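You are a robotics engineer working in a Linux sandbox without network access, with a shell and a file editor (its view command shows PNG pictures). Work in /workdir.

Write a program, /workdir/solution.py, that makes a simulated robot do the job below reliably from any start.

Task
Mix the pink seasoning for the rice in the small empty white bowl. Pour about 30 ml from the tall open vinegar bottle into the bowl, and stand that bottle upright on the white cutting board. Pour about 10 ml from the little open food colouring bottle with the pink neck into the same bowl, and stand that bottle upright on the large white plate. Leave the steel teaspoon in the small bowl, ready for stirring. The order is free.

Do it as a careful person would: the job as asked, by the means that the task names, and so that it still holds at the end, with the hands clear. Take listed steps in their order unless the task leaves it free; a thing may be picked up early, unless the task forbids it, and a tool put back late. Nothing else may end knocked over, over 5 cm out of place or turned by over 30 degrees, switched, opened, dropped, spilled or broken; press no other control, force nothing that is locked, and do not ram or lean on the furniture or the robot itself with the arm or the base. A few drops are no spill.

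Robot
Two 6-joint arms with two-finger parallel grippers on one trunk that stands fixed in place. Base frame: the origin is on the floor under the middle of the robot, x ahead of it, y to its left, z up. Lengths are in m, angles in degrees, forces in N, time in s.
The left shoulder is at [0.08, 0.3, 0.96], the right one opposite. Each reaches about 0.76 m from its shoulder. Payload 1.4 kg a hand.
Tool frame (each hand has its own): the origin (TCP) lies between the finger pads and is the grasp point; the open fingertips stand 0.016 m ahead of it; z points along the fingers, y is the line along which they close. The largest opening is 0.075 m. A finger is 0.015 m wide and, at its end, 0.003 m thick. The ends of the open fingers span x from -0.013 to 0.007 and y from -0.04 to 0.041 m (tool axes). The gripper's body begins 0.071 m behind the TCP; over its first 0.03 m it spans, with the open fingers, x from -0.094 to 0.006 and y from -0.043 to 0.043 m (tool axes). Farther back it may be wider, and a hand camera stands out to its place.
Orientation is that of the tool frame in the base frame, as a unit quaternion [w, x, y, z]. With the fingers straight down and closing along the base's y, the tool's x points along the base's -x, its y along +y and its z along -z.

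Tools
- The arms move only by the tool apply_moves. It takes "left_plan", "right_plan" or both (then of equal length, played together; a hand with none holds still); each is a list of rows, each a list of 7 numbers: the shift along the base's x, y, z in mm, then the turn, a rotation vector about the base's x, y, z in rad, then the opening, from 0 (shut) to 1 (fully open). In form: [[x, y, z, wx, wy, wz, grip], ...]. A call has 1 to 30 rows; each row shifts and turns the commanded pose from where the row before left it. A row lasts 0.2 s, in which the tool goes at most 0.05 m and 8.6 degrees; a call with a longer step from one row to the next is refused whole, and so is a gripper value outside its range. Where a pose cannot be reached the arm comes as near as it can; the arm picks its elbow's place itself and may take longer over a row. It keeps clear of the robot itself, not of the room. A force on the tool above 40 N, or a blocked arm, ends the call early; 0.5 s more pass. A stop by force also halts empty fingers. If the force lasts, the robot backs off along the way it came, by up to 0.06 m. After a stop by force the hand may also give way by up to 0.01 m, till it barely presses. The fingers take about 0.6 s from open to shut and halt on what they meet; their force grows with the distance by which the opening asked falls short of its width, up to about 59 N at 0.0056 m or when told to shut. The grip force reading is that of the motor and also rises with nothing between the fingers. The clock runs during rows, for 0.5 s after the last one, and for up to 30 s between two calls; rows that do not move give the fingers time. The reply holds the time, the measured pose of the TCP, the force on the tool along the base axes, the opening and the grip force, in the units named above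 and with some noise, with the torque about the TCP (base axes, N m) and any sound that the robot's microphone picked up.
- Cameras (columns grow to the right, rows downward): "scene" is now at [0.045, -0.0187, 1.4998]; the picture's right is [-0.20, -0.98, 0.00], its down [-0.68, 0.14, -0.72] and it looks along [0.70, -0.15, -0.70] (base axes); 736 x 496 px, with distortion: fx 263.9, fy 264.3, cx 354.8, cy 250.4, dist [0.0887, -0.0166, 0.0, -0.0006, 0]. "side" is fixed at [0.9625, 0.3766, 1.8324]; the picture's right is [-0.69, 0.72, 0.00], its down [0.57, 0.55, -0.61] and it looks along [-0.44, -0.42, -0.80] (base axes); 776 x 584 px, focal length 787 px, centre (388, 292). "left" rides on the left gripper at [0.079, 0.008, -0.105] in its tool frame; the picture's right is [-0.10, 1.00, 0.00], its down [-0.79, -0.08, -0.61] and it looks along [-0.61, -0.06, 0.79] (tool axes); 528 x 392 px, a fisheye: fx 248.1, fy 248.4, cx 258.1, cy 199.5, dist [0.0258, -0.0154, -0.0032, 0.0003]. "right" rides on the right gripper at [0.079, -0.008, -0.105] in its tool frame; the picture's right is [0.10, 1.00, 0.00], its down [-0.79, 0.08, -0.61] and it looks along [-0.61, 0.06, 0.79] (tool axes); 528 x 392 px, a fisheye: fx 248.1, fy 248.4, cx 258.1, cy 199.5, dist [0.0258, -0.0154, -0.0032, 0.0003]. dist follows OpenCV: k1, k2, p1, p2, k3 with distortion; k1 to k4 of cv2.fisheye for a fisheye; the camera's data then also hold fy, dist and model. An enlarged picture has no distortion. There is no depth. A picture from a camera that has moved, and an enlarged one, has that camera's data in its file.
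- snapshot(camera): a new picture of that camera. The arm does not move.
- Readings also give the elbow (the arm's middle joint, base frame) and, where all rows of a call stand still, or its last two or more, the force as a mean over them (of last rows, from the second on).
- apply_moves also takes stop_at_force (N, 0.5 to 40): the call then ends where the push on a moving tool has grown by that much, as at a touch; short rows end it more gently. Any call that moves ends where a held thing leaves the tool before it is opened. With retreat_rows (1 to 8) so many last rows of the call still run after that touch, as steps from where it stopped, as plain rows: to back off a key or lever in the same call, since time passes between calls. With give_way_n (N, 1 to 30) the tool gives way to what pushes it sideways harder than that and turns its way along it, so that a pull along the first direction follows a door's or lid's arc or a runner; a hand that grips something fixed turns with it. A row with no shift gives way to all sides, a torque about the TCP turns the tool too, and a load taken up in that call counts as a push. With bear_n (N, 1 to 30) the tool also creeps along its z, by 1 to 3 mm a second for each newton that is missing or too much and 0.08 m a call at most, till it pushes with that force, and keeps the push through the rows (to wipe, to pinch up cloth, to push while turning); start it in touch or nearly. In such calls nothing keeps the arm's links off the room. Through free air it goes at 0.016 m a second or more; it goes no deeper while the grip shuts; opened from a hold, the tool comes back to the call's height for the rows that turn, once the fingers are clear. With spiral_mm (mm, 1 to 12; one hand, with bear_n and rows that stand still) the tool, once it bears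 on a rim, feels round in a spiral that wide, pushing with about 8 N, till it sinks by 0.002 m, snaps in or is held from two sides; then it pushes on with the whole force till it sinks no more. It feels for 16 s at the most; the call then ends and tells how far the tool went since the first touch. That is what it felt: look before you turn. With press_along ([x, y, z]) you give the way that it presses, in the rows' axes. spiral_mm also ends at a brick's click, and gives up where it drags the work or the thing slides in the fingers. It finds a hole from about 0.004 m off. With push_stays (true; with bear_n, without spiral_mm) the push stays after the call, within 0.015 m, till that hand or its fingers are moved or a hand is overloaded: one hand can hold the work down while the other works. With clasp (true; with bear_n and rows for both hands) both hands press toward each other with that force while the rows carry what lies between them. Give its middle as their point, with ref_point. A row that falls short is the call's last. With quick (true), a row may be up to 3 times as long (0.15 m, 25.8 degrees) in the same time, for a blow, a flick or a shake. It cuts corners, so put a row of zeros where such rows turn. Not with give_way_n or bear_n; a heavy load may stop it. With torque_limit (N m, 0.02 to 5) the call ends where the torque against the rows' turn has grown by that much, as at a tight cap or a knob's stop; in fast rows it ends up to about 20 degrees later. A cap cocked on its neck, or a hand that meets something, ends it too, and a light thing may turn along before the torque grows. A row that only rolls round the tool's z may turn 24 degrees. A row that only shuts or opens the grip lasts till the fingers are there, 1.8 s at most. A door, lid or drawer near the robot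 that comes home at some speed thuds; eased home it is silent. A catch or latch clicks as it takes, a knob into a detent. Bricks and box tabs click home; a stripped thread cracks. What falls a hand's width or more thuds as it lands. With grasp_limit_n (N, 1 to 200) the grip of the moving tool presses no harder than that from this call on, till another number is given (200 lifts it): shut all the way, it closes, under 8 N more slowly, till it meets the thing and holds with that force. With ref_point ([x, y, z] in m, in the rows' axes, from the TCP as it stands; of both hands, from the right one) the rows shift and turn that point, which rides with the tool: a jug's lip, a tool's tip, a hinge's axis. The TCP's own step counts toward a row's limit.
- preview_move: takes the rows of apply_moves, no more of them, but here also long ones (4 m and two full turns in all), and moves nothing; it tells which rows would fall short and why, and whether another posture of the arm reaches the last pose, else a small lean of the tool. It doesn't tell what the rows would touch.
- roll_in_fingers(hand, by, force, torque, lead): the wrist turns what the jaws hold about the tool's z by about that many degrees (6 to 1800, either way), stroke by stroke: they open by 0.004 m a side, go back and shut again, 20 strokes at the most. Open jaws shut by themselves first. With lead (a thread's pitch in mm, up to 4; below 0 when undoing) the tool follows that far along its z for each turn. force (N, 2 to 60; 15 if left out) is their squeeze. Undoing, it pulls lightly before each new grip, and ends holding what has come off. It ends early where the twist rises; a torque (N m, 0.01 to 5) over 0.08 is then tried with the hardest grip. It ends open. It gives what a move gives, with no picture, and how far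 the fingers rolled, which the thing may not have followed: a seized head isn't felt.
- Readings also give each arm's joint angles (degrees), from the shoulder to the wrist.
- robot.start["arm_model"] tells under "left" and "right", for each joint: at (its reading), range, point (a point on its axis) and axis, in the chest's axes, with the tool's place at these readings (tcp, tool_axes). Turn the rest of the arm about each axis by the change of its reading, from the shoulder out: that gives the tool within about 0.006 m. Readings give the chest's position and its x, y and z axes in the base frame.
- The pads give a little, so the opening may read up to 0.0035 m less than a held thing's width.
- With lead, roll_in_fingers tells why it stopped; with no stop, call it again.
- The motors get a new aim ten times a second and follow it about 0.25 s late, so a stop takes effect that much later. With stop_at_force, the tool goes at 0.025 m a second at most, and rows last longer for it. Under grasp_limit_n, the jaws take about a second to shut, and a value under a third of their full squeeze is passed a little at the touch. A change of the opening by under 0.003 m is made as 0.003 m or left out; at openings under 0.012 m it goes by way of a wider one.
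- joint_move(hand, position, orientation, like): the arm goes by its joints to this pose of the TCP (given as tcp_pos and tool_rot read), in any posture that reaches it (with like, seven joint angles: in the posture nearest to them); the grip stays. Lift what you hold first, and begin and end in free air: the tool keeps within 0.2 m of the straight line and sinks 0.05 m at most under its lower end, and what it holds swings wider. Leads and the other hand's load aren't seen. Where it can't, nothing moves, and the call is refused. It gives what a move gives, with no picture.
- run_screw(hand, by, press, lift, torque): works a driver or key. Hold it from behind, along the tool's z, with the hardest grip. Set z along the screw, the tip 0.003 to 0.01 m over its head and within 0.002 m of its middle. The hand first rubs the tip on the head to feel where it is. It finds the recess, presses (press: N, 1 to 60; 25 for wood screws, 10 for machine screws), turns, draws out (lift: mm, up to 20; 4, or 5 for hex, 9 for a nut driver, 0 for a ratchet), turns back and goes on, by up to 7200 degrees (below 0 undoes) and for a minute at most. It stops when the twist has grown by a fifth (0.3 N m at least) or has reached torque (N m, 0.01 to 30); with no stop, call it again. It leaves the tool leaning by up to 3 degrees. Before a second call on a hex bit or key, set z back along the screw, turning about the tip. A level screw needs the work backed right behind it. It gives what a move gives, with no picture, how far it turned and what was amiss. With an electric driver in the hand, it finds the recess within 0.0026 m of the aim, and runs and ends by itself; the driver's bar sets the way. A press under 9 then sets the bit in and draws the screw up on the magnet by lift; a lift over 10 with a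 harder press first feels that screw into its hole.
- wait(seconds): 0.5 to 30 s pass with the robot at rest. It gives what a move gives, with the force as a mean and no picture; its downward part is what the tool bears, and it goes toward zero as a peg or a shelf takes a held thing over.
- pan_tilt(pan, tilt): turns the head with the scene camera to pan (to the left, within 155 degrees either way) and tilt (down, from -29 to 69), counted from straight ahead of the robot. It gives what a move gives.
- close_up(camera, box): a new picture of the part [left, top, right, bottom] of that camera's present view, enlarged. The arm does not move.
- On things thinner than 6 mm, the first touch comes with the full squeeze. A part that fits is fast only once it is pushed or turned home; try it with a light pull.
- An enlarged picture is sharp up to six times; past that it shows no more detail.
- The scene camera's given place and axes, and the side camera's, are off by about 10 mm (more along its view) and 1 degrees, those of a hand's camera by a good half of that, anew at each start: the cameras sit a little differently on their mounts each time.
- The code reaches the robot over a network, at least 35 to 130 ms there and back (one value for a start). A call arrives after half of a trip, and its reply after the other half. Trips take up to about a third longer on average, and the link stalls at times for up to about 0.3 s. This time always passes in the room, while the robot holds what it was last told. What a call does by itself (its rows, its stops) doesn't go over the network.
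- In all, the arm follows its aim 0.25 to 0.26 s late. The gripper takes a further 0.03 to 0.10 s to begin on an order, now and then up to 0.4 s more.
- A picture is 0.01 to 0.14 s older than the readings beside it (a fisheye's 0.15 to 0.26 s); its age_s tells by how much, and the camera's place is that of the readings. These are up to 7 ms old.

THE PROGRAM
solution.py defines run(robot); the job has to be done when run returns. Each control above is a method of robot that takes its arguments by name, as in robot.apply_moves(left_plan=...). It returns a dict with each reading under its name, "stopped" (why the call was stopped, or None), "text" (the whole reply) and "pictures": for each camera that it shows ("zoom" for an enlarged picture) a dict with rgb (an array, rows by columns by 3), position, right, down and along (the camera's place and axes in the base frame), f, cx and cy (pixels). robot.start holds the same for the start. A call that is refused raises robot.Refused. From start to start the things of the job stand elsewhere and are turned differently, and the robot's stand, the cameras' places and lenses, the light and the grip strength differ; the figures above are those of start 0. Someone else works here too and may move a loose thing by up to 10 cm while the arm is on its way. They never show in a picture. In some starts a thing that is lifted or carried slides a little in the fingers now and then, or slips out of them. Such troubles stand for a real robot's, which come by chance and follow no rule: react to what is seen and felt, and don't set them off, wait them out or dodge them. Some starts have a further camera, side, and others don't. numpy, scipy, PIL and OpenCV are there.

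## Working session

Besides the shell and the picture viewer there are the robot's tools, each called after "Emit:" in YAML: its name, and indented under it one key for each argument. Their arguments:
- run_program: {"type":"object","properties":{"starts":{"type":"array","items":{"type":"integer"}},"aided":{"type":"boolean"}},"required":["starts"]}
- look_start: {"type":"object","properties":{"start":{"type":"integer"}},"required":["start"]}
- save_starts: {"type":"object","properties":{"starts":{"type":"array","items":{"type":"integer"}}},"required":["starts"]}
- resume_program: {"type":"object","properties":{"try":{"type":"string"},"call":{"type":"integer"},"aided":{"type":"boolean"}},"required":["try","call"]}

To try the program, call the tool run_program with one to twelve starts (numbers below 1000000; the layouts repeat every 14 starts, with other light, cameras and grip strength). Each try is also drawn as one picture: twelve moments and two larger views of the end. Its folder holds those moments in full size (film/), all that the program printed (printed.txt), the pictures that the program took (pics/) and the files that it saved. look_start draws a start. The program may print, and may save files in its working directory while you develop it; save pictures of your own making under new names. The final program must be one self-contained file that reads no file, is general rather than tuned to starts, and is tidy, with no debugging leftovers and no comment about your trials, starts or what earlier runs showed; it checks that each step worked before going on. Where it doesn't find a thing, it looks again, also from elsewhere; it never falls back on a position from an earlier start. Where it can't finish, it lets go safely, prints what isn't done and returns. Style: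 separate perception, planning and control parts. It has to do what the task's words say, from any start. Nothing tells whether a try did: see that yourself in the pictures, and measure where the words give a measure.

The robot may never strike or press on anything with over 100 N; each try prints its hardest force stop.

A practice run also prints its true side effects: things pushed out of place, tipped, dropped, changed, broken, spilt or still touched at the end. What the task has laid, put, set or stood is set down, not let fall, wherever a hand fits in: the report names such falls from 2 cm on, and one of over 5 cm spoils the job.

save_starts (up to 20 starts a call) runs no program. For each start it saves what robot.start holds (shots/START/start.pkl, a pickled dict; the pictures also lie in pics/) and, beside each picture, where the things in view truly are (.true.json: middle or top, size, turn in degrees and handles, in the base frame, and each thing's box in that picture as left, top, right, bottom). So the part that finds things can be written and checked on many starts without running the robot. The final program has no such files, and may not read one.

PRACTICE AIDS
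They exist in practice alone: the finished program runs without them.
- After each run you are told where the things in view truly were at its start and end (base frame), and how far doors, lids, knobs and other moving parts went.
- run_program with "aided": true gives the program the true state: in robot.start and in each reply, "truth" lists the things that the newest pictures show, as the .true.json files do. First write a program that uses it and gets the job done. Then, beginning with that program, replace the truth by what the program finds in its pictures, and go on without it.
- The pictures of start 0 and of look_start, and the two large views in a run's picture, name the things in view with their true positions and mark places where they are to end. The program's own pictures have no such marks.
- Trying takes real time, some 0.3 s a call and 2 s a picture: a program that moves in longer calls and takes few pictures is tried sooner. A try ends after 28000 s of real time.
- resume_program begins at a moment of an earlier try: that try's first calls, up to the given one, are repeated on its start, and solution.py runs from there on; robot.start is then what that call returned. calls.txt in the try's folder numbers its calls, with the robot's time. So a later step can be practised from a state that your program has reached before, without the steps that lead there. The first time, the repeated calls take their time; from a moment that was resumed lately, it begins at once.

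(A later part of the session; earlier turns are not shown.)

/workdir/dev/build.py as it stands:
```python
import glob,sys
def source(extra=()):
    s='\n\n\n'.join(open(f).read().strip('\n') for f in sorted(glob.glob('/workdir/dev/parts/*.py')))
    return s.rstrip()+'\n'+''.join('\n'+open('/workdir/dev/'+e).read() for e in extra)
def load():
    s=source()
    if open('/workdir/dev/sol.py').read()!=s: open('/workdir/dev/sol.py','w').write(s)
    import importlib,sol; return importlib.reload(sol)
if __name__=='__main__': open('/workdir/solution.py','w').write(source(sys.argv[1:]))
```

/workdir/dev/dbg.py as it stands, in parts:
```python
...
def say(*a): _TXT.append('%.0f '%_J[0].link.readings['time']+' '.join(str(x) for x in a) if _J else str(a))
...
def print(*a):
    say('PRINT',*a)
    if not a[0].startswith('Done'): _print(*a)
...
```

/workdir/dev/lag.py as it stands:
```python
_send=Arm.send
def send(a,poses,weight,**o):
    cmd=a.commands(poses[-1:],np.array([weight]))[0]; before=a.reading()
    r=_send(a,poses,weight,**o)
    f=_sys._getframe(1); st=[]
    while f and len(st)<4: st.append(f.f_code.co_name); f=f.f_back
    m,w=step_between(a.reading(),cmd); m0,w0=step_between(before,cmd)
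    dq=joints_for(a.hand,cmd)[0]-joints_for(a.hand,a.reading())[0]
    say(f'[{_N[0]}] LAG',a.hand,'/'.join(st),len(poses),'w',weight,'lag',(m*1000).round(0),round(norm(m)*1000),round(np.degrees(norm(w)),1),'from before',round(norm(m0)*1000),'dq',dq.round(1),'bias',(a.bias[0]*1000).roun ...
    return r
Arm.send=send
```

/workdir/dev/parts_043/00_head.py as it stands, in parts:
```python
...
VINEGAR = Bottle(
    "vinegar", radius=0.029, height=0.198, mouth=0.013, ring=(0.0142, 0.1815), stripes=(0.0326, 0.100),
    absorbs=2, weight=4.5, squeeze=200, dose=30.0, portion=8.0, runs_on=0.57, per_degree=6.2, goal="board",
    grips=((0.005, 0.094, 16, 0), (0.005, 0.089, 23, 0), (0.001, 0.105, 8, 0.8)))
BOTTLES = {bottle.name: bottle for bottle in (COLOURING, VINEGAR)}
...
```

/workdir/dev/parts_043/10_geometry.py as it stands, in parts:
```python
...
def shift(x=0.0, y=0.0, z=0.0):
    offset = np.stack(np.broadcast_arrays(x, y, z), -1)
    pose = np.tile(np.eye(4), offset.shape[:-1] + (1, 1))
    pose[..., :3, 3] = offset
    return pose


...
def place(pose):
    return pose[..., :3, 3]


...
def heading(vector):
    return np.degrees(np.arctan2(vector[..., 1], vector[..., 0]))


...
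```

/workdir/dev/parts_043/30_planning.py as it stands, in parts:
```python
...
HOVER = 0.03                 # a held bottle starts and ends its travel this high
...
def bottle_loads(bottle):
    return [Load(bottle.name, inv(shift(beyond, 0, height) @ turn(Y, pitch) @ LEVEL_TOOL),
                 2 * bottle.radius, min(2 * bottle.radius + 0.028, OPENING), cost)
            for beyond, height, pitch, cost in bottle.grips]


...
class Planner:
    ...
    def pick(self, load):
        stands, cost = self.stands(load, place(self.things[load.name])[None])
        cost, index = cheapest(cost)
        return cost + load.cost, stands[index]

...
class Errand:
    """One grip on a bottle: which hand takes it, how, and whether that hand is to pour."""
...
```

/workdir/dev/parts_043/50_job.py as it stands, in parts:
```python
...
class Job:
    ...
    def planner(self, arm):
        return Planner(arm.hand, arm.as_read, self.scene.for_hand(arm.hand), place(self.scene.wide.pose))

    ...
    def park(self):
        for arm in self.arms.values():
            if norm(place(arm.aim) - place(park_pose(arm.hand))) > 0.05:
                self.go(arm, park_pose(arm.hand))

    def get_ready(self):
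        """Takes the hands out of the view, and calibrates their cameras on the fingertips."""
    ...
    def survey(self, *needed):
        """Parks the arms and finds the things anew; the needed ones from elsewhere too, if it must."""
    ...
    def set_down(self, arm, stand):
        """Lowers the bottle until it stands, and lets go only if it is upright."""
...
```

Emit:
run_program:
  starts: [271,262,270]
  aided: true

```text
start 271: the program ran to its end; ended at 421 s after 252 calls; force stops 0; side effects: none; picture: runs/045_start271/film.png
truly, at the start (base frame, m): rice vinegar bottle middle [0.44, -0.271, 0.999], turned 11.0 degrees; small rice bowl middle [0.537, -0.008, 0.93], turned -87.0 degrees; board top [0.765, 0.03, 0.911], turned -88.0 degrees; food colouring bottle middle [0.579, 0.129, 0.943], turned 61.0 degrees; serving plate top [0.52, 0.27, 0.906], turned -90.0 degrees; teaspoon middle [0.393, -0.082, 0.907], turned -143.0 degrees; vinegar cap middle [0.5, -0.35, 0.908], turned -90.0 degrees; serving plate middle [0.52, 0.27, 0.91], turned -90.0 degrees; colouring cap middle [0.6, 0.38, 0.908], turned -90.0 degrees; right unit drawer middle [0.577, -0.25, 0.78], slid to 0.0 (shut 0.0, open 0.475); right middle cupboard door middle [0.379, 0.226, 0.51], turned to 0.0 degrees (shut 0.0, open 108.0)
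truly, at the end (base frame, m): rice vinegar bottle middle [0.706, 0.078, 1.01], turned 35.0 degrees; small rice bowl middle [0.537, -0.008, 0.93], turned -87.0 degrees; board top [0.765, 0.03, 0.911], turned -89.0 degrees; food colouring bottle middle [0.527, 0.27, 0.949], turned 75.0 degrees; serving plate top [0.52, 0.27, 0.906], turned -90.0 degrees; teaspoon middle [0.564, 0.011, 0.949], turned -144.0 degrees
truly, parts that move: right unit drawer slides from 0 (shut) to 475 (open) mm: 0 at the start, 0 to 0 on the way, 0 at the end; right middle cupboard door turns from 0 (shut) to 108 (open) degrees: 0 at the start, 0 to 0 on the way, 0 at the end
col . . . . . 88.4:3.2 89.9:7.3 91.3:7.3 91.8:7.8 92.1:8.0 92.6:9.0 = 8.8
vin . . . . 87.1:2.9 88.3:18.5 87.9:22.8 88.0:28.4 = 28.1

start 262: the program ran to its end; ended at 476 s after 292 calls; force stops 0; side effects: none; picture: runs/045_start262/film.png
truly, at the start (base frame, m): rice vinegar bottle middle [0.528, -0.256, 0.999], turned -111.0 degrees; small rice bowl middle [0.6, -0.107, 0.93], turned 179.0 degrees; board top [0.815, -0.02, 0.911], turned -88.0 degrees; food colouring bottle middle [0.512, 0.001, 0.943], turned 116.0 degrees; serving plate top [0.464, 0.208, 0.906], turned -1.0 degrees; teaspoon middle [0.441, -0.05, 0.907], turned 101.0 degrees; serving plate middle [0.464, 0.208, 0.91], turned -1.0 degrees; vinegar cap middle [0.55, -0.4, 0.908], turned -90.0 degrees; right unit drawer middle [0.627, -0.3, 0.78], slid to 0.0 (shut 0.0, open 0.475); colouring cap middle [0.65, 0.33, 0.908], turned -90.0 degrees; right middle cupboard door middle [0.429, 0.176, 0.51], turned to 0.0 degrees (shut 0.0, open 108.0)
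truly, at the end (base frame, m): rice vinegar bottle middle [0.747, 0.104, 1.01], turned -67.0 degrees; small rice bowl middle [0.6, -0.107, 0.93], turned 179.0 degrees; board top [0.815, -0.02, 0.911], turned -88.0 degrees; food colouring bottle middle [0.459, 0.205, 0.949], turned 154.0 degrees; serving plate top [0.464, 0.208, 0.906], turned -1.0 degrees; teaspoon middle [0.642, -0.106, 0.952], turned 169.0 degrees
truly, parts that move: right unit drawer slides from 0 (shut) to 475 (open) mm: 0 at the start, 0 to 0 on the way, 0 at the end; right middle cupboard door turns from 0 (shut) to 108 (open) degrees: 0 at the start, 0 to 0 on the way, 0 at the end; lunch box catch turns from 0 (shut) to 100 (open) degrees: 0 at the start, 0 to 0 on the way, 0 at the end
col . . . . . 88.4:2.8 89.6:7.0 91.3:9.0 91.5:9.7 = 9.8
vin 80.4:0.8 . . . . 87.6:10.5 87.7:18.0 87.9:20.7 88.6:25.5 88.9:31.9 = 31.9

start 270: the program ran to its end; ended at 445 s after 270 calls; force stops 0; side effects: none; picture: runs/045_start270/film.png
truly, at the start (base frame, m): rice vinegar bottle middle [0.692, -0.32, 0.999], turned 90.0 degrees; small rice bowl middle [0.57, -0.035, 0.93], turned 4.0 degrees; board top [0.815, -0.02, 0.911], turned -88.0 degrees; food colouring bottle middle [0.425, 0.054, 0.943], turned 75.0 degrees; serving plate top [0.487, 0.273, 0.906], turned -20.0 degrees; teaspoon middle [0.507, -0.195, 0.907], turned -1.0 degrees; serving plate middle [0.487, 0.273, 0.91], turned -20.0 degrees; vinegar cap middle [0.55, -0.4, 0.908], turned -90.0 degrees; right unit drawer middle [0.627, -0.3, 0.78], slid to 0.0 (shut 0.0, open 0.475); colouring cap middle [0.65, 0.33, 0.908], turned -90.0 degrees; right middle cupboard door middle [0.429, 0.176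, 0.51], turned to 0.0 degrees (shut 0.0, open 108.0)
truly, at the end (base frame, m): rice vinegar bottle middle [0.757, -0.126, 1.01], turned 113.0 degrees; small rice bowl middle [0.57, -0.035, 0.93], turned 4.0 degrees; board top [0.815, -0.02, 0.911], turned -89.0 degrees; food colouring bottle middle [0.496, 0.269, 0.949], turned 105.0 degrees; serving plate top [0.487, 0.273, 0.906], turned -20.0 degrees; teaspoon middle [0.54, -0.011, 0.951], turned -29.0 degrees
truly, parts that move: right unit drawer slides from 0 (shut) to 475 (open) mm: 0 at the start, 0 to 0 on the way, 0 at the end; right middle cupboard door turns from 0 (shut) to 108 (open) degrees: 0 at the start, 0 to 0 on the way, 0 at the end; lunch box catch turns from 0 (shut) to 100 (open) degrees: 0 at the start, 0 to 0 on the way, 0 at the end; lunch box lid turns from 0 (shut) to 105 (open) degrees: -0 at the start, -0 to -0 on the way, -0 at the end
col . . . 86.0:2.6 87.7:4.8 88.9:7.4 90.4:9.5 = 8.6
vin . . . 84.6:-1.1 86.2:6.9 86.6:14.9 87.3:24.7 87.2:27.6 = 28.2
```

```bash
cd /workdir/dev; cp final_043.py ../solution.py; for s in 271 262 270; do echo == $s; grep -E "LAG" ../runs/045_start$s/dbg.txt | grep "w 4.5" | grep -v tip | cut -c1-260; grep plan_errand ../runs/045_start$s/dbg.txt; done
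```

```text
== 271
227 [144] LAG left follow/bear/pick/g 4 w 4.5 lag [ 2. -7. 46.] 46 7.5 from before 49 dq [-0.2 -1.6 -0.7 -5.2  0.1  0. ] bias [ 1. -1. -7.] err [ 3. -0.  4.] F [-7.7, 12.2, -5.3] 
229 [145] LAG left follow/move/pick/g 7 w 4.5 lag [ 2. -5. 50.] 51 7.7 from before 76 dq [-0.2 -2.  -0.9 -4.8  0.4  0.2] bias [ 1. -1. -7.] err [ 3. -1. -1.] F [-1.5, 2.6, -4.9] 
230 [146] LAG left follow/settle/pick/g 2 w 4.5 lag [ 0. -4. 51.] 51 7.6 from before 51 dq [-0.3 -2.4 -0.4 -4.7  0.7  0. ] bias [-1. -0. -6.] err [ 2. -1. -1.] F [1.0, -0.2, -3.7] 
237 [149] LAG left follow/travel/go/dose 27 w 4.5 lag [13. -2. 30.] 33 6.4 from before 380 dq [ 0.1 -1.2 -0.8 -4.3  0.8  1.4] bias [-1. -0. -6.] err [-4. -1. -0.] F [-6.0, 2.6, -7.0] 
320 [194] LAG left follow/travel/go/put 26 w 4.5 lag [ 6.  0. 36.] 37 7.2 from before 151 dq [ 0.3 -1.9  1.5 -6.8 -0.3 -0.3] bias [-1. -0. -7.] err [-2. -2. 12.] F [-0.2, -0.5, -1.2] 
321 [195] LAG left follow/settle/put/g 2 w 4.5 lag [ 6. -1. 33.] 33 6.7 from before 27 dq [ 0.1 -1.6  1.1 -6.2 -0.2 -0.5] bias [  0.   2. -17.] err [1. 1. 5.] F [-0.2, -0.2, -1.0] 
322 [196] LAG left follow/settle/put/g 2 w 4.5 lag [ 6. -2. 34.] 34 6.4 from before 29 dq [ 0.  -1.5  0.6 -5.5 -0.  -0.5] bias [ -0.   1. -21.] err [ 1.  1. -0.] F [0.0, 0.2, -2.1] 
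327 [199] LAG left follow/travel/go/put 16 w 4.5 lag [ 7. -1. 44.] 45 8.0 from before 38 dq [ 0.2 -2.   0.6 -6.6 -0.1 -0. ] bias [ -0.   1. -21.] err [ -2.  -1. -10.] F [-6.8, 1.7, -4.2] 
328 [200] LAG left follow/settle/put/g 2 w 4.5 lag [ 6. -0. 49.] 49 8.4 from before 54 dq [ 0.2 -2.3  0.3 -6.4 -0.3  0.2] bias [  1.   1. -13.] err [ 0. -0. -6.] F [-8.2, 1.7, -6.2] 
329 [201] LAG left follow/settle/put/g 2 w 4.5 lag [ 5.  0. 51.] 51 8.4 from before 54 dq [ 0.2 -2.6  0.4 -6.2 -0.4  0.4] bias [ 1.  1. -8.] err [ 1. -0. -3.] F [-6.0, 1.3, -4.7] 
332 [204] LAG left follow/move/lower_to_touch/g 7 w 4.5 lag [ 5. -0. 46.] 46 7.7 from before 19 dq [ 0.2 -2.5  1.  -6.2 -0.4  0.4] bias [ 1.  1. -8.] err [ 3. -1.  2.] F [1.6, -0.4, -2.7] 
333 [205] LAG left follow/lower_to_touch/g/set_down 2 w 4.5 lag [ 3.  0. 42.] 42 6.9 from before 42 dq [ 0.1 -2.5  1.1 -5.5 -0.2  0.4] bias [ 1.  1. -8.] err [ 5. -1.  6.] F [-5.0, 0.9, -3.1] 
334 [206] LAG left follow/lower_to_touch/g/set_down 2 w 4.5 lag [ 3.  1. 38.] 38 5.9 from before 38 dq [ 0.2 -2.3  0.9 -4.5 -0.3  0.4] bias [ 1.  1. -8.] err [ 6. -2. 11.] F [-1.9, 0.1, -1.7] 
335 [207] LAG left follow/lower_to_touch/g/set_down 2 w 4.5 lag [ 2.  0. 33.] 34 5.7 from before 34 dq [ 0.2 -2.3  1.6 -5.  -0.4  0.4] bias [ 1.  1. -8.] err [ 6. -2. 15.] F [6.6, -1.8, -0.7] 
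24 [26 p10] plan_errand left 2.93 True [-0.003  0.     0.046]
199 [126 p55] plan_errand left 2.84 True [0.005 0.    0.094]
== 262
209 [137] LAG right follow/bear/pick/g 4 w 4.5 lag [12.  0. 37.] 39 7.2 from before 41 dq [-0.2 -1.1 -1.1 -4.9  0.2 -0.2] bias [3. 0. 4.] err [3. 1. 7.] F [-1.9, -0.1, -3.8] 
211 [138] LAG right follow/move/pick/g 7 w 4.5 lag [10.  0. 47.] 48 7.8 from before 68 dq [-0.1 -2.1 -1.9 -3.8 -0.  -0.2] bias [3. 0. 4.] err [ 4.  1. -2.] F [-0.2, 1.3, -6.5] 
212 [139] LAG right follow/settle/pick/g 2 w 4.5 lag [ 9. -0. 44.] 45 7.1 from before 49 dq [-0.2 -2.  -2.  -3.1  0.3 -0.3] bias [-0. -1.  6.] err [1. 1. 2.] F [1.4, 0.4, -5.3] 
218 [142] LAG right follow/travel/go/dose 25 w 4.5 lag [13. -3. 31.] 33 5.8 from before 107 dq [-0.3 -0.5 -2.  -3.3 -1.4 -1.3] bias [-0. -1.  6.] err [-5.  2. 11.] F [-11.0, -2.1, -8.2] 
319 [197] LAG right follow/travel/go/put 24 w 4.5 lag [ 7.  1. 27.] 28 5.7 from before 163 dq [-0.2 -1.3 -0.5 -3.8 -0.2  0.6] bias [-1. -1. -8.] err [4. 1. 2.] F [0.5, -0.4, -0.7] 
320 [198] LAG right follow/settle/put/g 2 w 4.5 lag [ 7.  0. 28.] 29 5.2 from before 24 dq [-0.3 -1.4 -1.3 -2.5  0.   0.4] bias [-4. -2. -9.] err [ 1.  1. -2.] F [0.5, 1.4, -2.5] 
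323 [200] LAG right follow/move/lower_to_touch/g 7 w 4.5 lag [ 7.  1. 20.] 21 4.8 from before 11 dq [ 0.  -0.8 -0.  -4.  -0.6  0.2] bias [-4. -2. -9.] err [2. 0. 5.] F [-0.4, 0.2, 0.8] 
324 [201] LAG right follow/lower_to_touch/g/set_down 2 w 4.5 lag [ 6. -0. 16.] 17 3.8 from before 18 dq [-0.1 -0.7  0.  -3.1 -0.5  0.2] bias [-4. -2. -9.] err [4. 2. 9.] F [-2.2, -1.1, 0.1] 
325 [202] LAG right follow/lower_to_touch/g/set_down 2 w 4.5 lag [ 4.  0. 12.] 13 3.4 from before 13 dq [ 0.1 -0.6  0.5 -3.2 -0.7  0.1] bias [-4. -2. -9.] err [ 5.  1. 13.] F [-3.0, 0.0, 1.6] 
367 [228] LAG left follow/bear/pick/g 4 w 4.5 lag [ 6. -7. 48.] 49 7.9 from before 51 dq [ 0.1 -1.4 -1.6 -4.9 -0.   0.1] bias [ 3. -2.  1.] err [ 1. -2.  6.] F [-1.6, 1.5, -4.5] 
369 [229] LAG left follow/move/pick/g 7 w 4.5 lag [ 4. -5. 59.] 60 8.5 from before 78 dq [ 0.  -2.4 -2.1 -4.   0.1  0. ] bias [ 3. -2.  1.] err [ 3. -3. -5.] F [0.3, 0.0, -6.0] 
370 [230] LAG left follow/settle/pick/g 2 w 4.5 lag [ 3. -4. 57.] 58 8.2 from before 63 dq [-0.  -2.4 -1.9 -3.9  0.1  0.3] bias [ 1. -0.  5.] err [ 1. -1.  1.] F [-2.4, 2.6, -6.0] 
378 [233] LAG left follow/travel/go/put 31 w 4.5 lag [ 4. -0. 40.] 40 7.2 from before 442 dq [ 0.1 -1.5  0.4 -6.2 -0.1  0.1] bias [ 1. -0.  5.] err [-2. -0. 27.] F [9.0, -2.1, -1.0] 
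379 [234] LAG left follow/settle/put/g 2 w 4.5 lag [ 5. -1. 46.] 47 7.4 from before 18 dq [ 0.1 -1.3 -1.2 -4.8 -0.3  0.1] bias [  2.   0. -18.] err [ 1. -0. -3.] F [-7.7, 1.3, -4.4] 
380 [235] LAG left follow/settle/put/g 2 w 4.5 lag [ 4. -0. 49.] 49 7.4 from before 49 dq [ 0.2 -1.7 -1.1 -4.6 -0.5  0.2] bias [  1.   0. -15.] err [ 1. -0. -3.] F [-5.7, 2.3, -4.3] 
383 [238] LAG left follow/move/lower_to_touch/g 7 w 4.5 lag [ 5. -1. 35.] 35 6.6 from before 16 dq [ 0.1 -1.2  0.5 -5.9 -0.4  0.2] bias [  1.   0. -15.] err [ 2. -0. 11.] F [0.5, 0.5, -1.4] 
24 [26 p10] plan_errand right 3.59 True [-0.003  0.     0.046]
184 [119 p53] plan_errand right 5.49 True [0.005 0.    0.089]
335 [211 p92] plan_errand left 3.58 False [0.001 0.    0.105]
== 270
256 [167] LAG right follow/bear/pick/g 4 w 4.5 lag [ 9. -1. 50.] 50 8.3 from before 53 dq [-0.1 -1.4 -1.5 -5.4  0.2 -0. ] bias [ 2. -1. -1.] err [ 1. -0.  3.] F [-3.4, 0.8, -2.7] 
258 [168] LAG right follow/move/pick/g 7 w 4.5 lag [ 5. -1. 62.] 62 8.6 from before 80 dq [-0.2 -2.7 -1.7 -4.2  0.2 -0.1] bias [ 2. -1. -1.] err [ 4. -0. -8.] F [6.0, -0.1, -6.7] 
259 [169] LAG right follow/settle/pick/g 2 w 4.5 lag [ 4. -1. 58.] 58 8.3 from before 68 dq [-0.1 -2.6 -1.4 -4.3 -0.  -0.1] bias [-1. -1.  5.] err [ 1. -0.  2.] F [0.7, 0.7, -5.5] 
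266 [172] LAG right follow/travel/go/dose 28 w 4.5 lag [10.  2. 32.] 34 6.4 from before 216 dq [ 0.1 -1.7 -0.2 -4.4 -0.8 -1.5] bias [-1. -1.  5.] err [-0. -1. 12.] F [4.4, 1.5, -1.1] 
353 [219] LAG right follow/travel/go/put 25 w 4.5 lag [ 7.  2. 44.] 45 8.0 from before 175 dq [ 0.  -0.8 -1.3 -5.9 -0.1  0. ] bias [ -0.  -0. -11.] err [-3. -1.  5.] F [-9.3, -1.5, -4.3] 
354 [220] LAG right follow/settle/put/g 2 w 4.5 lag [ 6.  1. 39.] 39 6.7 from before 41 dq [-0.  -0.3 -2.1 -4.3  0.1 -0. ] bias [  3.   0. -16.] err [ 0. -0.  6.] F [-8.4, -1.6, -4.4] 
355 [221] LAG right follow/settle/put/g 2 w 4.5 lag [ 5.  2. 40.] 40 6.3 from before 34 dq [ 0.1 -0.6 -2.2 -3.5  0.  -0.1] bias [  2.   0. -21.] err [ 2. -1. -1.] F [-19.6, -4.7, -7.1] 
358 [224] LAG right follow/move/lower_to_touch/g 7 w 4.5 lag [ 6.  2. 32.] 33 6.0 from before 10 dq [-0.  -0.5 -0.9 -4.6  0.2 -0.1] bias [  2.   0. -21.] err [3. 0. 7.] F [1.9, -0.7, -1.2] 
359 [225] LAG right follow/lower_to_touch/g/set_down 2 w 4.5 lag [ 6.  2. 28.] 29 5.4 from before 29 dq [ 0.  -0.4 -0.8 -4.2  0.1 -0.1] bias [  2.   0. -21.] err [ 4.  0. 11.] F [2.6, 2.3, 0.2] 
25 [26 p10] plan_errand left 2.91 True [-0.003  0.     0.046]
78 [62 p23] plan_errand left 3.81 True [-0.004  0.     0.051]
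231 [149 p61] plan_errand right 4.34 True [0.001 0.    0.105]
```

```bash
cd /workdir/dev; cat > ../solution.py <<'E'
import numpy as np
def run(robot):
    z=robot.start["right_tcp_pos"][2]; cmd=z+0.058
    def go(rows,tag):
        nonlocal z,cmd
        r=robot.apply_moves(right_plan=[[0,0,d,0,0,0,0] for d in rows])
        cmd+=sum(rows)/1000; lead=cmd-z; z=r["right_tcp_pos"][2]
        print(tag,"lead at start %.0f"%(lead*1000),"lag at end %.0f"%((cmd-z)*1000),"z %.3f"%z,r["stopped"])
        return r["stopped"]
    for d in (8,12,16,20,25,30):
        if go([d,0],"step %d"%d): return
        go([-(d+30)/5]*5,"down"); go([5]*6,"up")
E
```

```text
(no output)
```

Emit:
resume_program:
  try: "045_start270"
  call: 169

```text
start 270: the program ran to its end; ended at 286 s after 18 calls; force stops 0; side effects: vinegar is still touched; picture: runs/046_start270/film.png
truly, at the start (base frame, m): rice vinegar bottle middle [0.692, -0.32, 0.999], turned 90.0 degrees; small rice bowl middle [0.57, -0.035, 0.93], turned 4.0 degrees; board top [0.815, -0.02, 0.911], turned -88.0 degrees; food colouring bottle middle [0.425, 0.054, 0.943], turned 75.0 degrees; serving plate top [0.487, 0.273, 0.906], turned -20.0 degrees; teaspoon middle [0.507, -0.195, 0.907], turned -1.0 degrees; serving plate middle [0.487, 0.273, 0.91], turned -20.0 degrees; vinegar cap middle [0.55, -0.4, 0.908], turned -90.0 degrees; right unit drawer middle [0.627, -0.3, 0.78], slid to 0.0 (shut 0.0, open 0.475); colouring cap middle [0.65, 0.33, 0.908], turned -90.0 degrees; right middle cupboard door middle [0.429, 0.176, 0.51], turned to 0.0 degrees (shut 0.0, open 108.0)
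truly, at the end (base frame, m): rice vinegar bottle middle [0.691, -0.322, 1.029], turned 91.0 degrees; small rice bowl middle [0.57, -0.035, 0.93], turned 4.0 degrees; board top [0.815, -0.02, 0.911], turned -88.0 degrees; food colouring bottle middle [0.496, 0.269, 0.949], turned 105.0 degrees; serving plate top [0.487, 0.273, 0.906], turned -20.0 degrees; teaspoon middle [0.507, -0.195, 0.907], turned -1.0 degrees; vinegar cap middle [0.55, -0.4, 0.908], turned -90.0 degrees; right unit drawer middle [0.627, -0.3, 0.78], slid to 0.0 (shut 0.0, open 0.475); dip dish middle [0.93, -0.295, 0.913], turned -90.0 degrees; lunch box catch middle [0.973, -0.42, 0.944], turned to 0.0 degrees (shut 0.0, open 100.0); white board middle [0.815, -0.02, 0.905], turned -88.0 degrees; lunch box lid middle [1.047, -0.415, 0.967], turned to -0.0 degrees (shut 0.0, open 105.0); nori strip middle [1.048, -0.235, 0.905], its own corners [[1.0, -0.219, 0.904], [1.0, -0.251, 0.904], [1.095, -0.251, 0.904], [1.095, -0.219, 0.904]], 100% lying open; lunch box middle [1.05, -0.415, 0.921], turned -86.0 degrees; nori strip middle [1.05, -0.185, 0.905], its own corners [[1.004, -0.164, 0.904], [1.001, -0.197, 0.904], [1.096, -0.206, 0.904], [1.099, -0.173, 0.904]], 100% lying open; nori tray middle [1.05, -0.185, 0.906], turned -93.0 degrees
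truly, parts that move: right unit drawer slides from 0 (shut) to 475 (open) mm: 0 at the start, 0 to 0 on the way, 0 at the end; right middle cupboard door turns from 0 (shut) to 108 (open) degrees: 0 at the start, 0 to 0 on the way, 0 at the end; lunch box catch turns from 0 (shut) to 100 (open) degrees: 0 at the start, 0 to 0 on the way, 0 at the end; lunch box lid turns from 0 (shut) to 105 (open) degrees: -0 at the start, -0 to -0 on the way, -0 at the end
step 8 lead at start 66 lag at end 62 z 1.031 None
down lead at start 24 lag at end 36 z 1.019 None
up lead at start 66 lag at end 58 z 1.026 None
step 12 lead at start 70 lag at end 61 z 1.036 None
down lead at start 19 lag at end 34 z 1.020 None
up lead at start 64 lag at end 57 z 1.027 None
step 16 lead at start 73 lag at end 61 z 1.040 None
down lead at start 15 lag at end 35 z 1.020 None
up lead at start 65 lag at end 57 z 1.027 None
step 20 lead at start 77 lag at end 61 z 1.044 None
down lead at start 11 lag at end 35 z 1.019 None
up lead at start 65 lag at end 57 z 1.027 None
step 25 lead at start 82 lag at end 60 z 1.049 None
down lead at start 5 lag at end 33 z 1.021 None
up lead at start 63 lag at end 57 z 1.028 None
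step 30 lead at start 87 lag at end 60 z 1.054 None
down lead at start 0 lag at end 35 z 1.020 None
up lead at start 65 lag at end 57 z 1.028 None
```

```bash
cd /workdir/dev; cp final_043.py ../solution.py
```

```text
(no output)
```

```bash
cd /workdir/dev; cat > ../solution.py <<'E'
import numpy as np
def run(robot):
    s=robot.start; print(s["left_tcp_pos"],s["left_force"],s["left_joint angles"])
    def go(rows,tag):
        r=robot.apply_moves(left_plan=[[0,0,d,0,0,0,0] for d in rows])
        print(tag,r["left_tcp_pos"],r["left_force"],r["stopped"])
        return r["stopped"]
    for rows in ([0,0],[0,0,0,0],[2,0],[3,0],[5,0],[10,0],[3,3,3,3,3]):
        if go(rows,str(rows)): return
E
```

```text
(no output)
```

Emit:
resume_program:
  try: "043_start271"
  call: 243

```text
start 271: the program ran to its end; ended at 388 s after 7 calls; force stops 0; side effects: vinegar is still touched; picture: runs/047_start271/film.png
truly, at the start (base frame, m): rice vinegar bottle middle [0.44, -0.271, 0.999], turned 11.0 degrees; small rice bowl middle [0.537, -0.008, 0.93], turned -87.0 degrees; board top [0.765, 0.03, 0.911], turned -88.0 degrees; food colouring bottle middle [0.579, 0.129, 0.943], turned 61.0 degrees; serving plate top [0.52, 0.27, 0.906], turned -90.0 degrees; teaspoon middle [0.393, -0.082, 0.907], turned -143.0 degrees; vinegar cap middle [0.5, -0.35, 0.908], turned -90.0 degrees; serving plate middle [0.52, 0.27, 0.91], turned -90.0 degrees; colouring cap middle [0.6, 0.38, 0.908], turned -90.0 degrees; right unit drawer middle [0.577, -0.25, 0.78], slid to 0.0 (shut 0.0, open 0.475); right middle cupboard door middle [0.379, 0.226, 0.51], turned to 0.0 degrees (shut 0.0, open 108.0)
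truly, at the end (base frame, m): rice vinegar bottle middle [0.437, -0.268, 1.071], turned 19.0 degrees; small rice bowl middle [0.537, -0.008, 0.93], turned -87.0 degrees; board top [0.765, 0.03, 0.911], turned -88.0 degrees; food colouring bottle middle [0.525, 0.265, 0.949], turned 68.0 degrees; serving plate top [0.52, 0.27, 0.906], turned -90.0 degrees; teaspoon middle [0.393, -0.082, 0.907], turned -143.0 degrees; vinegar cap middle [0.5, -0.35, 0.908], turned -90.0 degrees; right unit drawer middle [0.577, -0.25, 0.78], slid to 0.0 (shut 0.0, open 0.475)
truly, parts that move: right unit drawer slides from 0 (shut) to 475 (open) mm: 0 at the start, 0 to 0 on the way, 0 at the end; right middle cupboard door turns from 0 (shut) to 108 (open) degrees: 0 at the start, 0 to 0 on the way, 0 at the end
[0.4431, -0.2756, 1.0224] [-1.3, 3.1, -6.0] [59.3, 49.4, 0.0, 56.1, -1.0, 103.5, 3.7]
[0, 0] [0.4431, -0.2756, 1.0227] [-0.2, 2.2, -5.9] None
[0, 0, 0, 0] [0.4431, -0.2756, 1.023] [-0.3, 1.1, -7.2] None
[2, 0] [0.4428, -0.2756, 1.0252] [-0.2, 0.9, -6.8] None
[3, 0] [0.4432, -0.2753, 1.0282] [-0.9, 1.7, -6.9] None
[5, 0] [0.4432, -0.2755, 1.036] [-2.3, 1.5, -5.5] None
[10, 0] [0.4433, -0.2763, 1.0521] [-1.1, 3.5, -5.3] None
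[3, 3, 3, 3, 3] [0.4428, -0.2749, 1.0794] [-7.0, 10.6, -7.7] None
```

```bash
cd /workdir/dev; cp final_043.py ../solution.py; grep -h -i -B3 -A3 blocked ../runs/019_start11/dbg.txt | cut -c1-250 | head -30
```

```text
898 [479 p168] agree right [ 9. 13.  0.] skew [27. -1.  7.] [ 0.7  5.3 -1.4]
903 [483 p169] find_bottle vin False 0.75 [ 0.  1. -0.] [ 0.9  0.2 -0. ] ([0.686, -0.03, 1.01], 0)
903 [483 p169] agree right [ 8. 15.  0.] skew [27. -1.  7.] [ 0.9  5.1 -2.3]
909 STOPPED stopped in row 4 (right hand): the arm was blocked; the commanded pose is now the measured one
912 [490 p169] lower_to_touch True [ 2.  0. -0.]
918 PRINT Trying again: the right arm stopped: stopped in row 4 (right hand): the arm was blocked; the commanded pose is now the measured one
923 [496 p171] find_spoon 0.62 [0.375 0.029 0.9  ] -72 ([0.39, 0.041, 0.907], 0)
923 [496 p171] update unseen [] boa[0.743 0.067] pla[0.501 0.305] bow[0.51  0.059] vin[ 0.669 -0.038] col[0.506 0.305] pin[0.577 0.411] yel[ 0.487 -0.311] spo[0.353 0.096]
923 [497 p172] refit_outline bowl 0.98 [-5. -1.  4.] [-0.6  0.8  0. ]
--
945 [510 p175] agree right [ 9. 15.  0.] skew [29. -1.  7.] [ 0.8  5.3 -1.4]
950 [514 p176] find_bottle vin False 0.92 [-0. -1. -0.] [ 0.4 -0.   0. ] ([0.687, -0.03, 1.01], 0)
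950 [514 p176] agree right [ 9. 14.  0.] skew [29. -1.  7.] [ 0.8  5.3 -1.8]
958 STOPPED stopped in row 7 (right hand): the arm was blocked; the commanded pose is now the measured one
962 [522 p176] lower_to_touch True [ 0.  0. -0.]
967 PRINT Trying again: the right arm stopped: stopped in row 7 (right hand): the arm was blocked; the commanded pose is now the measured one
972 [528 p178] find_spoon 0.62 [0.375 0.029 0.9  ] -72 ([0.39, 0.041, 0.907], 0)
972 [528 p178] update unseen [] boa[0.743 0.067] pla[0.501 0.305] bow[0.51  0.059] vin[ 0.67  -0.038] col[0.506 0.305] pin[0.573 0.409] yel[ 0.487 -0.311] spo[0.353 0.096]
972 [529 p179] refit_outline bowl 0.97 [-5. -1.  4.] [-0.6  0.7  0. ]
--
994 [542 p182] agree right [ 9. 14.  0.] skew [29. -1.  7.] [ 0.8  5.3 -1.5]
997 [544 p183] find_bottle vin False 0.92 [ 0. -0.  0.] [ 0.4 -0.1  0. ] ([0.688, -0.029, 1.01], 0)
997 [544 p183] agree right [ 9. 14.  0.] skew [29. -1.  7.] [ 0.8  5.4 -1.8]
1007 STOPPED stopped in row 2 (right hand): the arm was blocked; the commanded pose is now the measured one
1011 [554 p183] lower_to_touch True [1. 2. 2.]
1016 PRINT Trying again: the right arm stopped: stopped in row 2 (right hand): the arm was blocked; the commanded pose is now the measured one
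1022 [560 p185] find_spoon 0.61 [0.375 0.027 0.9  ] -72 ([0.39, 0.041, 0.907], 0)
1022 [560 p185] update unseen [] boa[0.744 0.067] pla[0.501 0.305] bow[0.51  0.059] vin[ 0.671 -0.035] col[0.505 0.304] pin[0.577 0.411] yel[ 0.487 -0.311] spo[0.353 0.094]
1031 [562 p186] refit_outline bowl 0.98 [-4. -1.  4.] [-0.6  0.8  0. ]
```

```bash
cd /workdir/dev; cat > ../solution.py <<'E'
import numpy as np
from scipy.spatial.transform import Rotation as R
def run(robot):
    s=robot.start
    def rot(r): w,x,y,z=r["right_tool_rot"]; return R.from_quat([x,y,z,w])
    cp=np.array(s["right_tcp_pos"])+[.004,-.001,.058]; cr=R.from_rotvec([0,-np.radians(8.3),0])*rot(s)
    def go(row,tag):
        nonlocal cp,cr
        r=robot.apply_moves(right_plan=[list(row)+[0],[0]*7])
        cp=cp+np.array(row[:3])/1000; cr=R.from_rotvec(row[3:])*cr
        print(tag,"lag %.1f mm %.2f deg"%(np.linalg.norm(cp-r["right_tcp_pos"])*1000,np.degrees((cr*rot(r).inv()).magnitude())),r["right_tcp_pos"],r["stopped"])
        return r["stopped"]
    for k in range(14):
        if go([0,0,0,0,-0.005,0],"pitch"): return
    for k in range(8):
        if go([0,0,3,0,-0.012,0],"both"): return
E
```

```text
(no output)
```

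Emit:
resume_program:
  try: "045_start270"
  call: 169

```text
start 270: the program ran to its end; ended at 281 s after 22 calls; force stops 0; side effects: vinegar is still touched; picture: runs/048_start270/film.png
truly, at the start (base frame, m): rice vinegar bottle middle [0.692, -0.32, 0.999], turned 90.0 degrees; small rice bowl middle [0.57, -0.035, 0.93], turned 4.0 degrees; board top [0.815, -0.02, 0.911], turned -88.0 degrees; food colouring bottle middle [0.425, 0.054, 0.943], turned 75.0 degrees; serving plate top [0.487, 0.273, 0.906], turned -20.0 degrees; teaspoon middle [0.507, -0.195, 0.907], turned -1.0 degrees; serving plate middle [0.487, 0.273, 0.91], turned -20.0 degrees; vinegar cap middle [0.55, -0.4, 0.908], turned -90.0 degrees; right unit drawer middle [0.627, -0.3, 0.78], slid to 0.0 (shut 0.0, open 0.475); colouring cap middle [0.65, 0.33, 0.908], turned -90.0 degrees; right middle cupboard door middle [0.429, 0.176, 0.51], turned to 0.0 degrees (shut 0.0, open 108.0)
truly, at the end (base frame, m): rice vinegar bottle middle [0.698, -0.322, 1.051], turned 91.0 degrees; small rice bowl middle [0.57, -0.035, 0.93], turned 4.0 degrees; board top [0.815, -0.02, 0.911], turned -88.0 degrees; food colouring bottle middle [0.496, 0.269, 0.949], turned 105.0 degrees; serving plate top [0.487, 0.273, 0.906], turned -20.0 degrees; teaspoon middle [0.507, -0.195, 0.907], turned -1.0 degrees; vinegar cap middle [0.55, -0.4, 0.908], turned -90.0 degrees; dip dish middle [0.93, -0.295, 0.913], turned -90.0 degrees; right unit drawer middle [0.627, -0.3, 0.78], slid to 0.0 (shut 0.0, open 0.475); lunch box catch middle [0.973, -0.42, 0.944], turned to 0.0 degrees (shut 0.0, open 100.0); white board middle [0.815, -0.02, 0.905], turned -88.0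 degrees; lunch box lid middle [1.047, -0.415, 0.967], turned to -0.0 degrees (shut 0.0, open 105.0); nori strip middle [1.048, -0.235, 0.905], its own corners [[1.0, -0.219, 0.904], [1.0, -0.251, 0.904], [1.095, -0.251, 0.904], [1.095, -0.219, 0.904]], 100% lying open; lunch box middle [1.05, -0.415, 0.921], turned -86.0 degrees; nori strip middle [1.05, -0.185, 0.905], its own corners [[1.004, -0.164, 0.904], [1.001, -0.197, 0.904], [1.096, -0.206, 0.904], [1.099, -0.173, 0.904]], 100% lying open; nori tray middle [1.05, -0.185, 0.906], turned -93.0 degrees
truly, parts that move: right unit drawer slides from 0 (shut) to 475 (open) mm: 0 at the start, 0 to 0 on the way, 0 at the end; right middle cupboard door turns from 0 (shut) to 108 (open) degrees: 0 at the start, 0 to 0 on the way, 0 at the end; lunch box catch turns from 0 (shut) to 100 (open) degrees: 0 at the start, 0 to 0 on the way, 0 at the end; lunch box lid turns from 0 (shut) to 105 (open) degrees: -0 at the start, -0 to -0 on the way, -0 at the end
pitch lag 58.1 mm 8.59 deg [0.705, -0.3222, 1.0267] None
pitch lag 56.5 mm 8.46 deg [0.7056, -0.3225, 1.0282] None
pitch lag 56.5 mm 8.75 deg [0.7056, -0.3224, 1.0282] None
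pitch lag 55.4 mm 8.54 deg [0.7058, -0.3224, 1.0293] None
pitch lag 55.4 mm 8.83 deg [0.7058, -0.3224, 1.0293] None
pitch lag 55.9 mm 8.71 deg [0.7054, -0.3224, 1.0288] None
pitch lag 55.0 mm 8.51 deg [0.7058, -0.3225, 1.0297] None
pitch lag 55.0 mm 8.80 deg [0.7058, -0.3225, 1.0297] None
pitch lag 54.3 mm 8.67 deg [0.7063, -0.3225, 1.0304] None
pitch lag 54.9 mm 8.63 deg [0.706, -0.3227, 1.0298] None
pitch lag 54.9 mm 8.93 deg [0.706, -0.3227, 1.0298] None
pitch lag 54.6 mm 8.73 deg [0.7062, -0.3228, 1.0301] None
pitch lag 54.4 mm 8.61 deg [0.7061, -0.3228, 1.0303] None
pitch lag 54.2 mm 8.40 deg [0.7063, -0.3227, 1.0305] None
both lag 56.1 mm 8.84 deg [0.7063, -0.3228, 1.0316] None
both lag 55.7 mm 8.71 deg [0.7071, -0.3228, 1.0349] None
both lag 58.2 mm 9.24 deg [0.7073, -0.3225, 1.0354] None
both lag 57.9 mm 9.11 deg [0.7078, -0.3229, 1.0387] None
both lag 57.9 mm 8.99 deg [0.7084, -0.3227, 1.0417] None
both lag 59.6 mm 9.26 deg [0.7087, -0.3225, 1.043] None
both lag 59.8 mm 9.39 deg [0.7092, -0.3226, 1.0458] None
both lag 58.4 mm 8.86 deg [0.7101, -0.3226, 1.0502] None
```

```bash
cd /workdir/dev; cp final_043.py ../solution.py; grep -n "weight=\|JOINT_STIFFNESS =" parts_019/*.py | head
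```

```text
parts_019/00_head.py:57:    absorbs=1, weight=0.8, squeeze=40, dose=10.0, yield_per_degree=2.0, goal="plate",
parts_019/00_head.py:61:    absorbs=2, weight=4.5, squeeze=200, dose=30.0, yield_per_degree=19.0, goal="board",
parts_019/40_control.py:6:JOINT_STIFFNESS = np.array([80, 80, 80, 12, 12, 12])  # N m / rad
parts_019/40_control.py:94:    def follow(self, poses, weight=None, **options):
parts_019/40_control.py:141:        self.follow(np.array([self.aim] * 4), weight=weight)
parts_019/40_control.py:146:        self.move(shift(z=pressed - 0.004) @ self.aim, (0.015, 10), weight=0.0)
parts_019/50_job.py:289:            arm.move(load.tool_for(shift(z=0.01) @ stand), GENTLE, weight=BOTTLES[load.name].weight)
parts_019/50_job.py:301:        arm.move(shift(*away * still_to_go) @ arm.aim, weight=0.0)
```

```bash
cd /workdir/dev; cat > far.py <<'E'
def _far(j):
    j.get_ready()
    for rep in range(2):
        for load in bottle_loads(VINEGAR):
            j.survey(*BOTTLES)
            arm=j.arms['left']; cost,stand=j.planner(arm).pick(load)
            say('GRIP',place(inv(load.hold)).round(3),cost,heading(stand[:3,0]))
            if not np.isfinite(cost): continue
            try:
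                j.pick(Errand(cost,'left',load,stand,False))
                j.set_down(arm,shift(z=-HOVER)@arm.aim@load.hold)
            except Setback as s: print(f'Trying again {s}')
    j.park()
Job.run=_far
E
python3 build.py dbg.py lag.py far.py
```

```text
(no output)
```

Emit:
resume_program:
  try: "043_start271"
  call: 218

```text
start 271: the program ran to its end; ended at 675 s after 216 calls; force stops 0; side effects: none; picture: runs/049_start271/film.png
truly, at the start (base frame, m): rice vinegar bottle middle [0.44, -0.271, 0.999], turned 11.0 degrees; small rice bowl middle [0.537, -0.008, 0.93], turned -87.0 degrees; board top [0.765, 0.03, 0.911], turned -88.0 degrees; food colouring bottle middle [0.579, 0.129, 0.943], turned 61.0 degrees; serving plate top [0.52, 0.27, 0.906], turned -90.0 degrees; teaspoon middle [0.393, -0.082, 0.907], turned -143.0 degrees; vinegar cap middle [0.5, -0.35, 0.908], turned -90.0 degrees; serving plate middle [0.52, 0.27, 0.91], turned -90.0 degrees; colouring cap middle [0.6, 0.38, 0.908], turned -90.0 degrees; right unit drawer middle [0.577, -0.25, 0.78], slid to 0.0 (shut 0.0, open 0.475); right middle cupboard door middle [0.379, 0.226, 0.51], turned to 0.0 degrees (shut 0.0, open 108.0)
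truly, at the end (base frame, m): rice vinegar bottle middle [0.447, -0.279, 0.999], turned 24.0 degrees; small rice bowl middle [0.537, -0.008, 0.93], turned -87.0 degrees; board top [0.765, 0.03, 0.911], turned -88.0 degrees; food colouring bottle middle [0.525, 0.265, 0.949], turned 68.0 degrees; serving plate top [0.52, 0.27, 0.906], turned -90.0 degrees; teaspoon middle [0.393, -0.082, 0.907], turned -143.0 degrees
truly, parts that move: right unit drawer slides from 0 (shut) to 475 (open) mm: 0 at the start, 0 to 0 on the way, 0 at the end; right middle cupboard door turns from 0 (shut) to 108 (open) degrees: 0 at the start, 0 to 0 on the way, 0 at the end
Trying again the left arm has stopped in row 2 (left hand): the arm was blocked; the commanded pose is now the measured one
Trying again the left arm has stopped in row 2 (left hand): the arm was blocked; the commanded pose is now the measured one
Trying again the left arm has stopped in row 2 (left hand): the arm was blocked; the commanded pose is now the measured one
```

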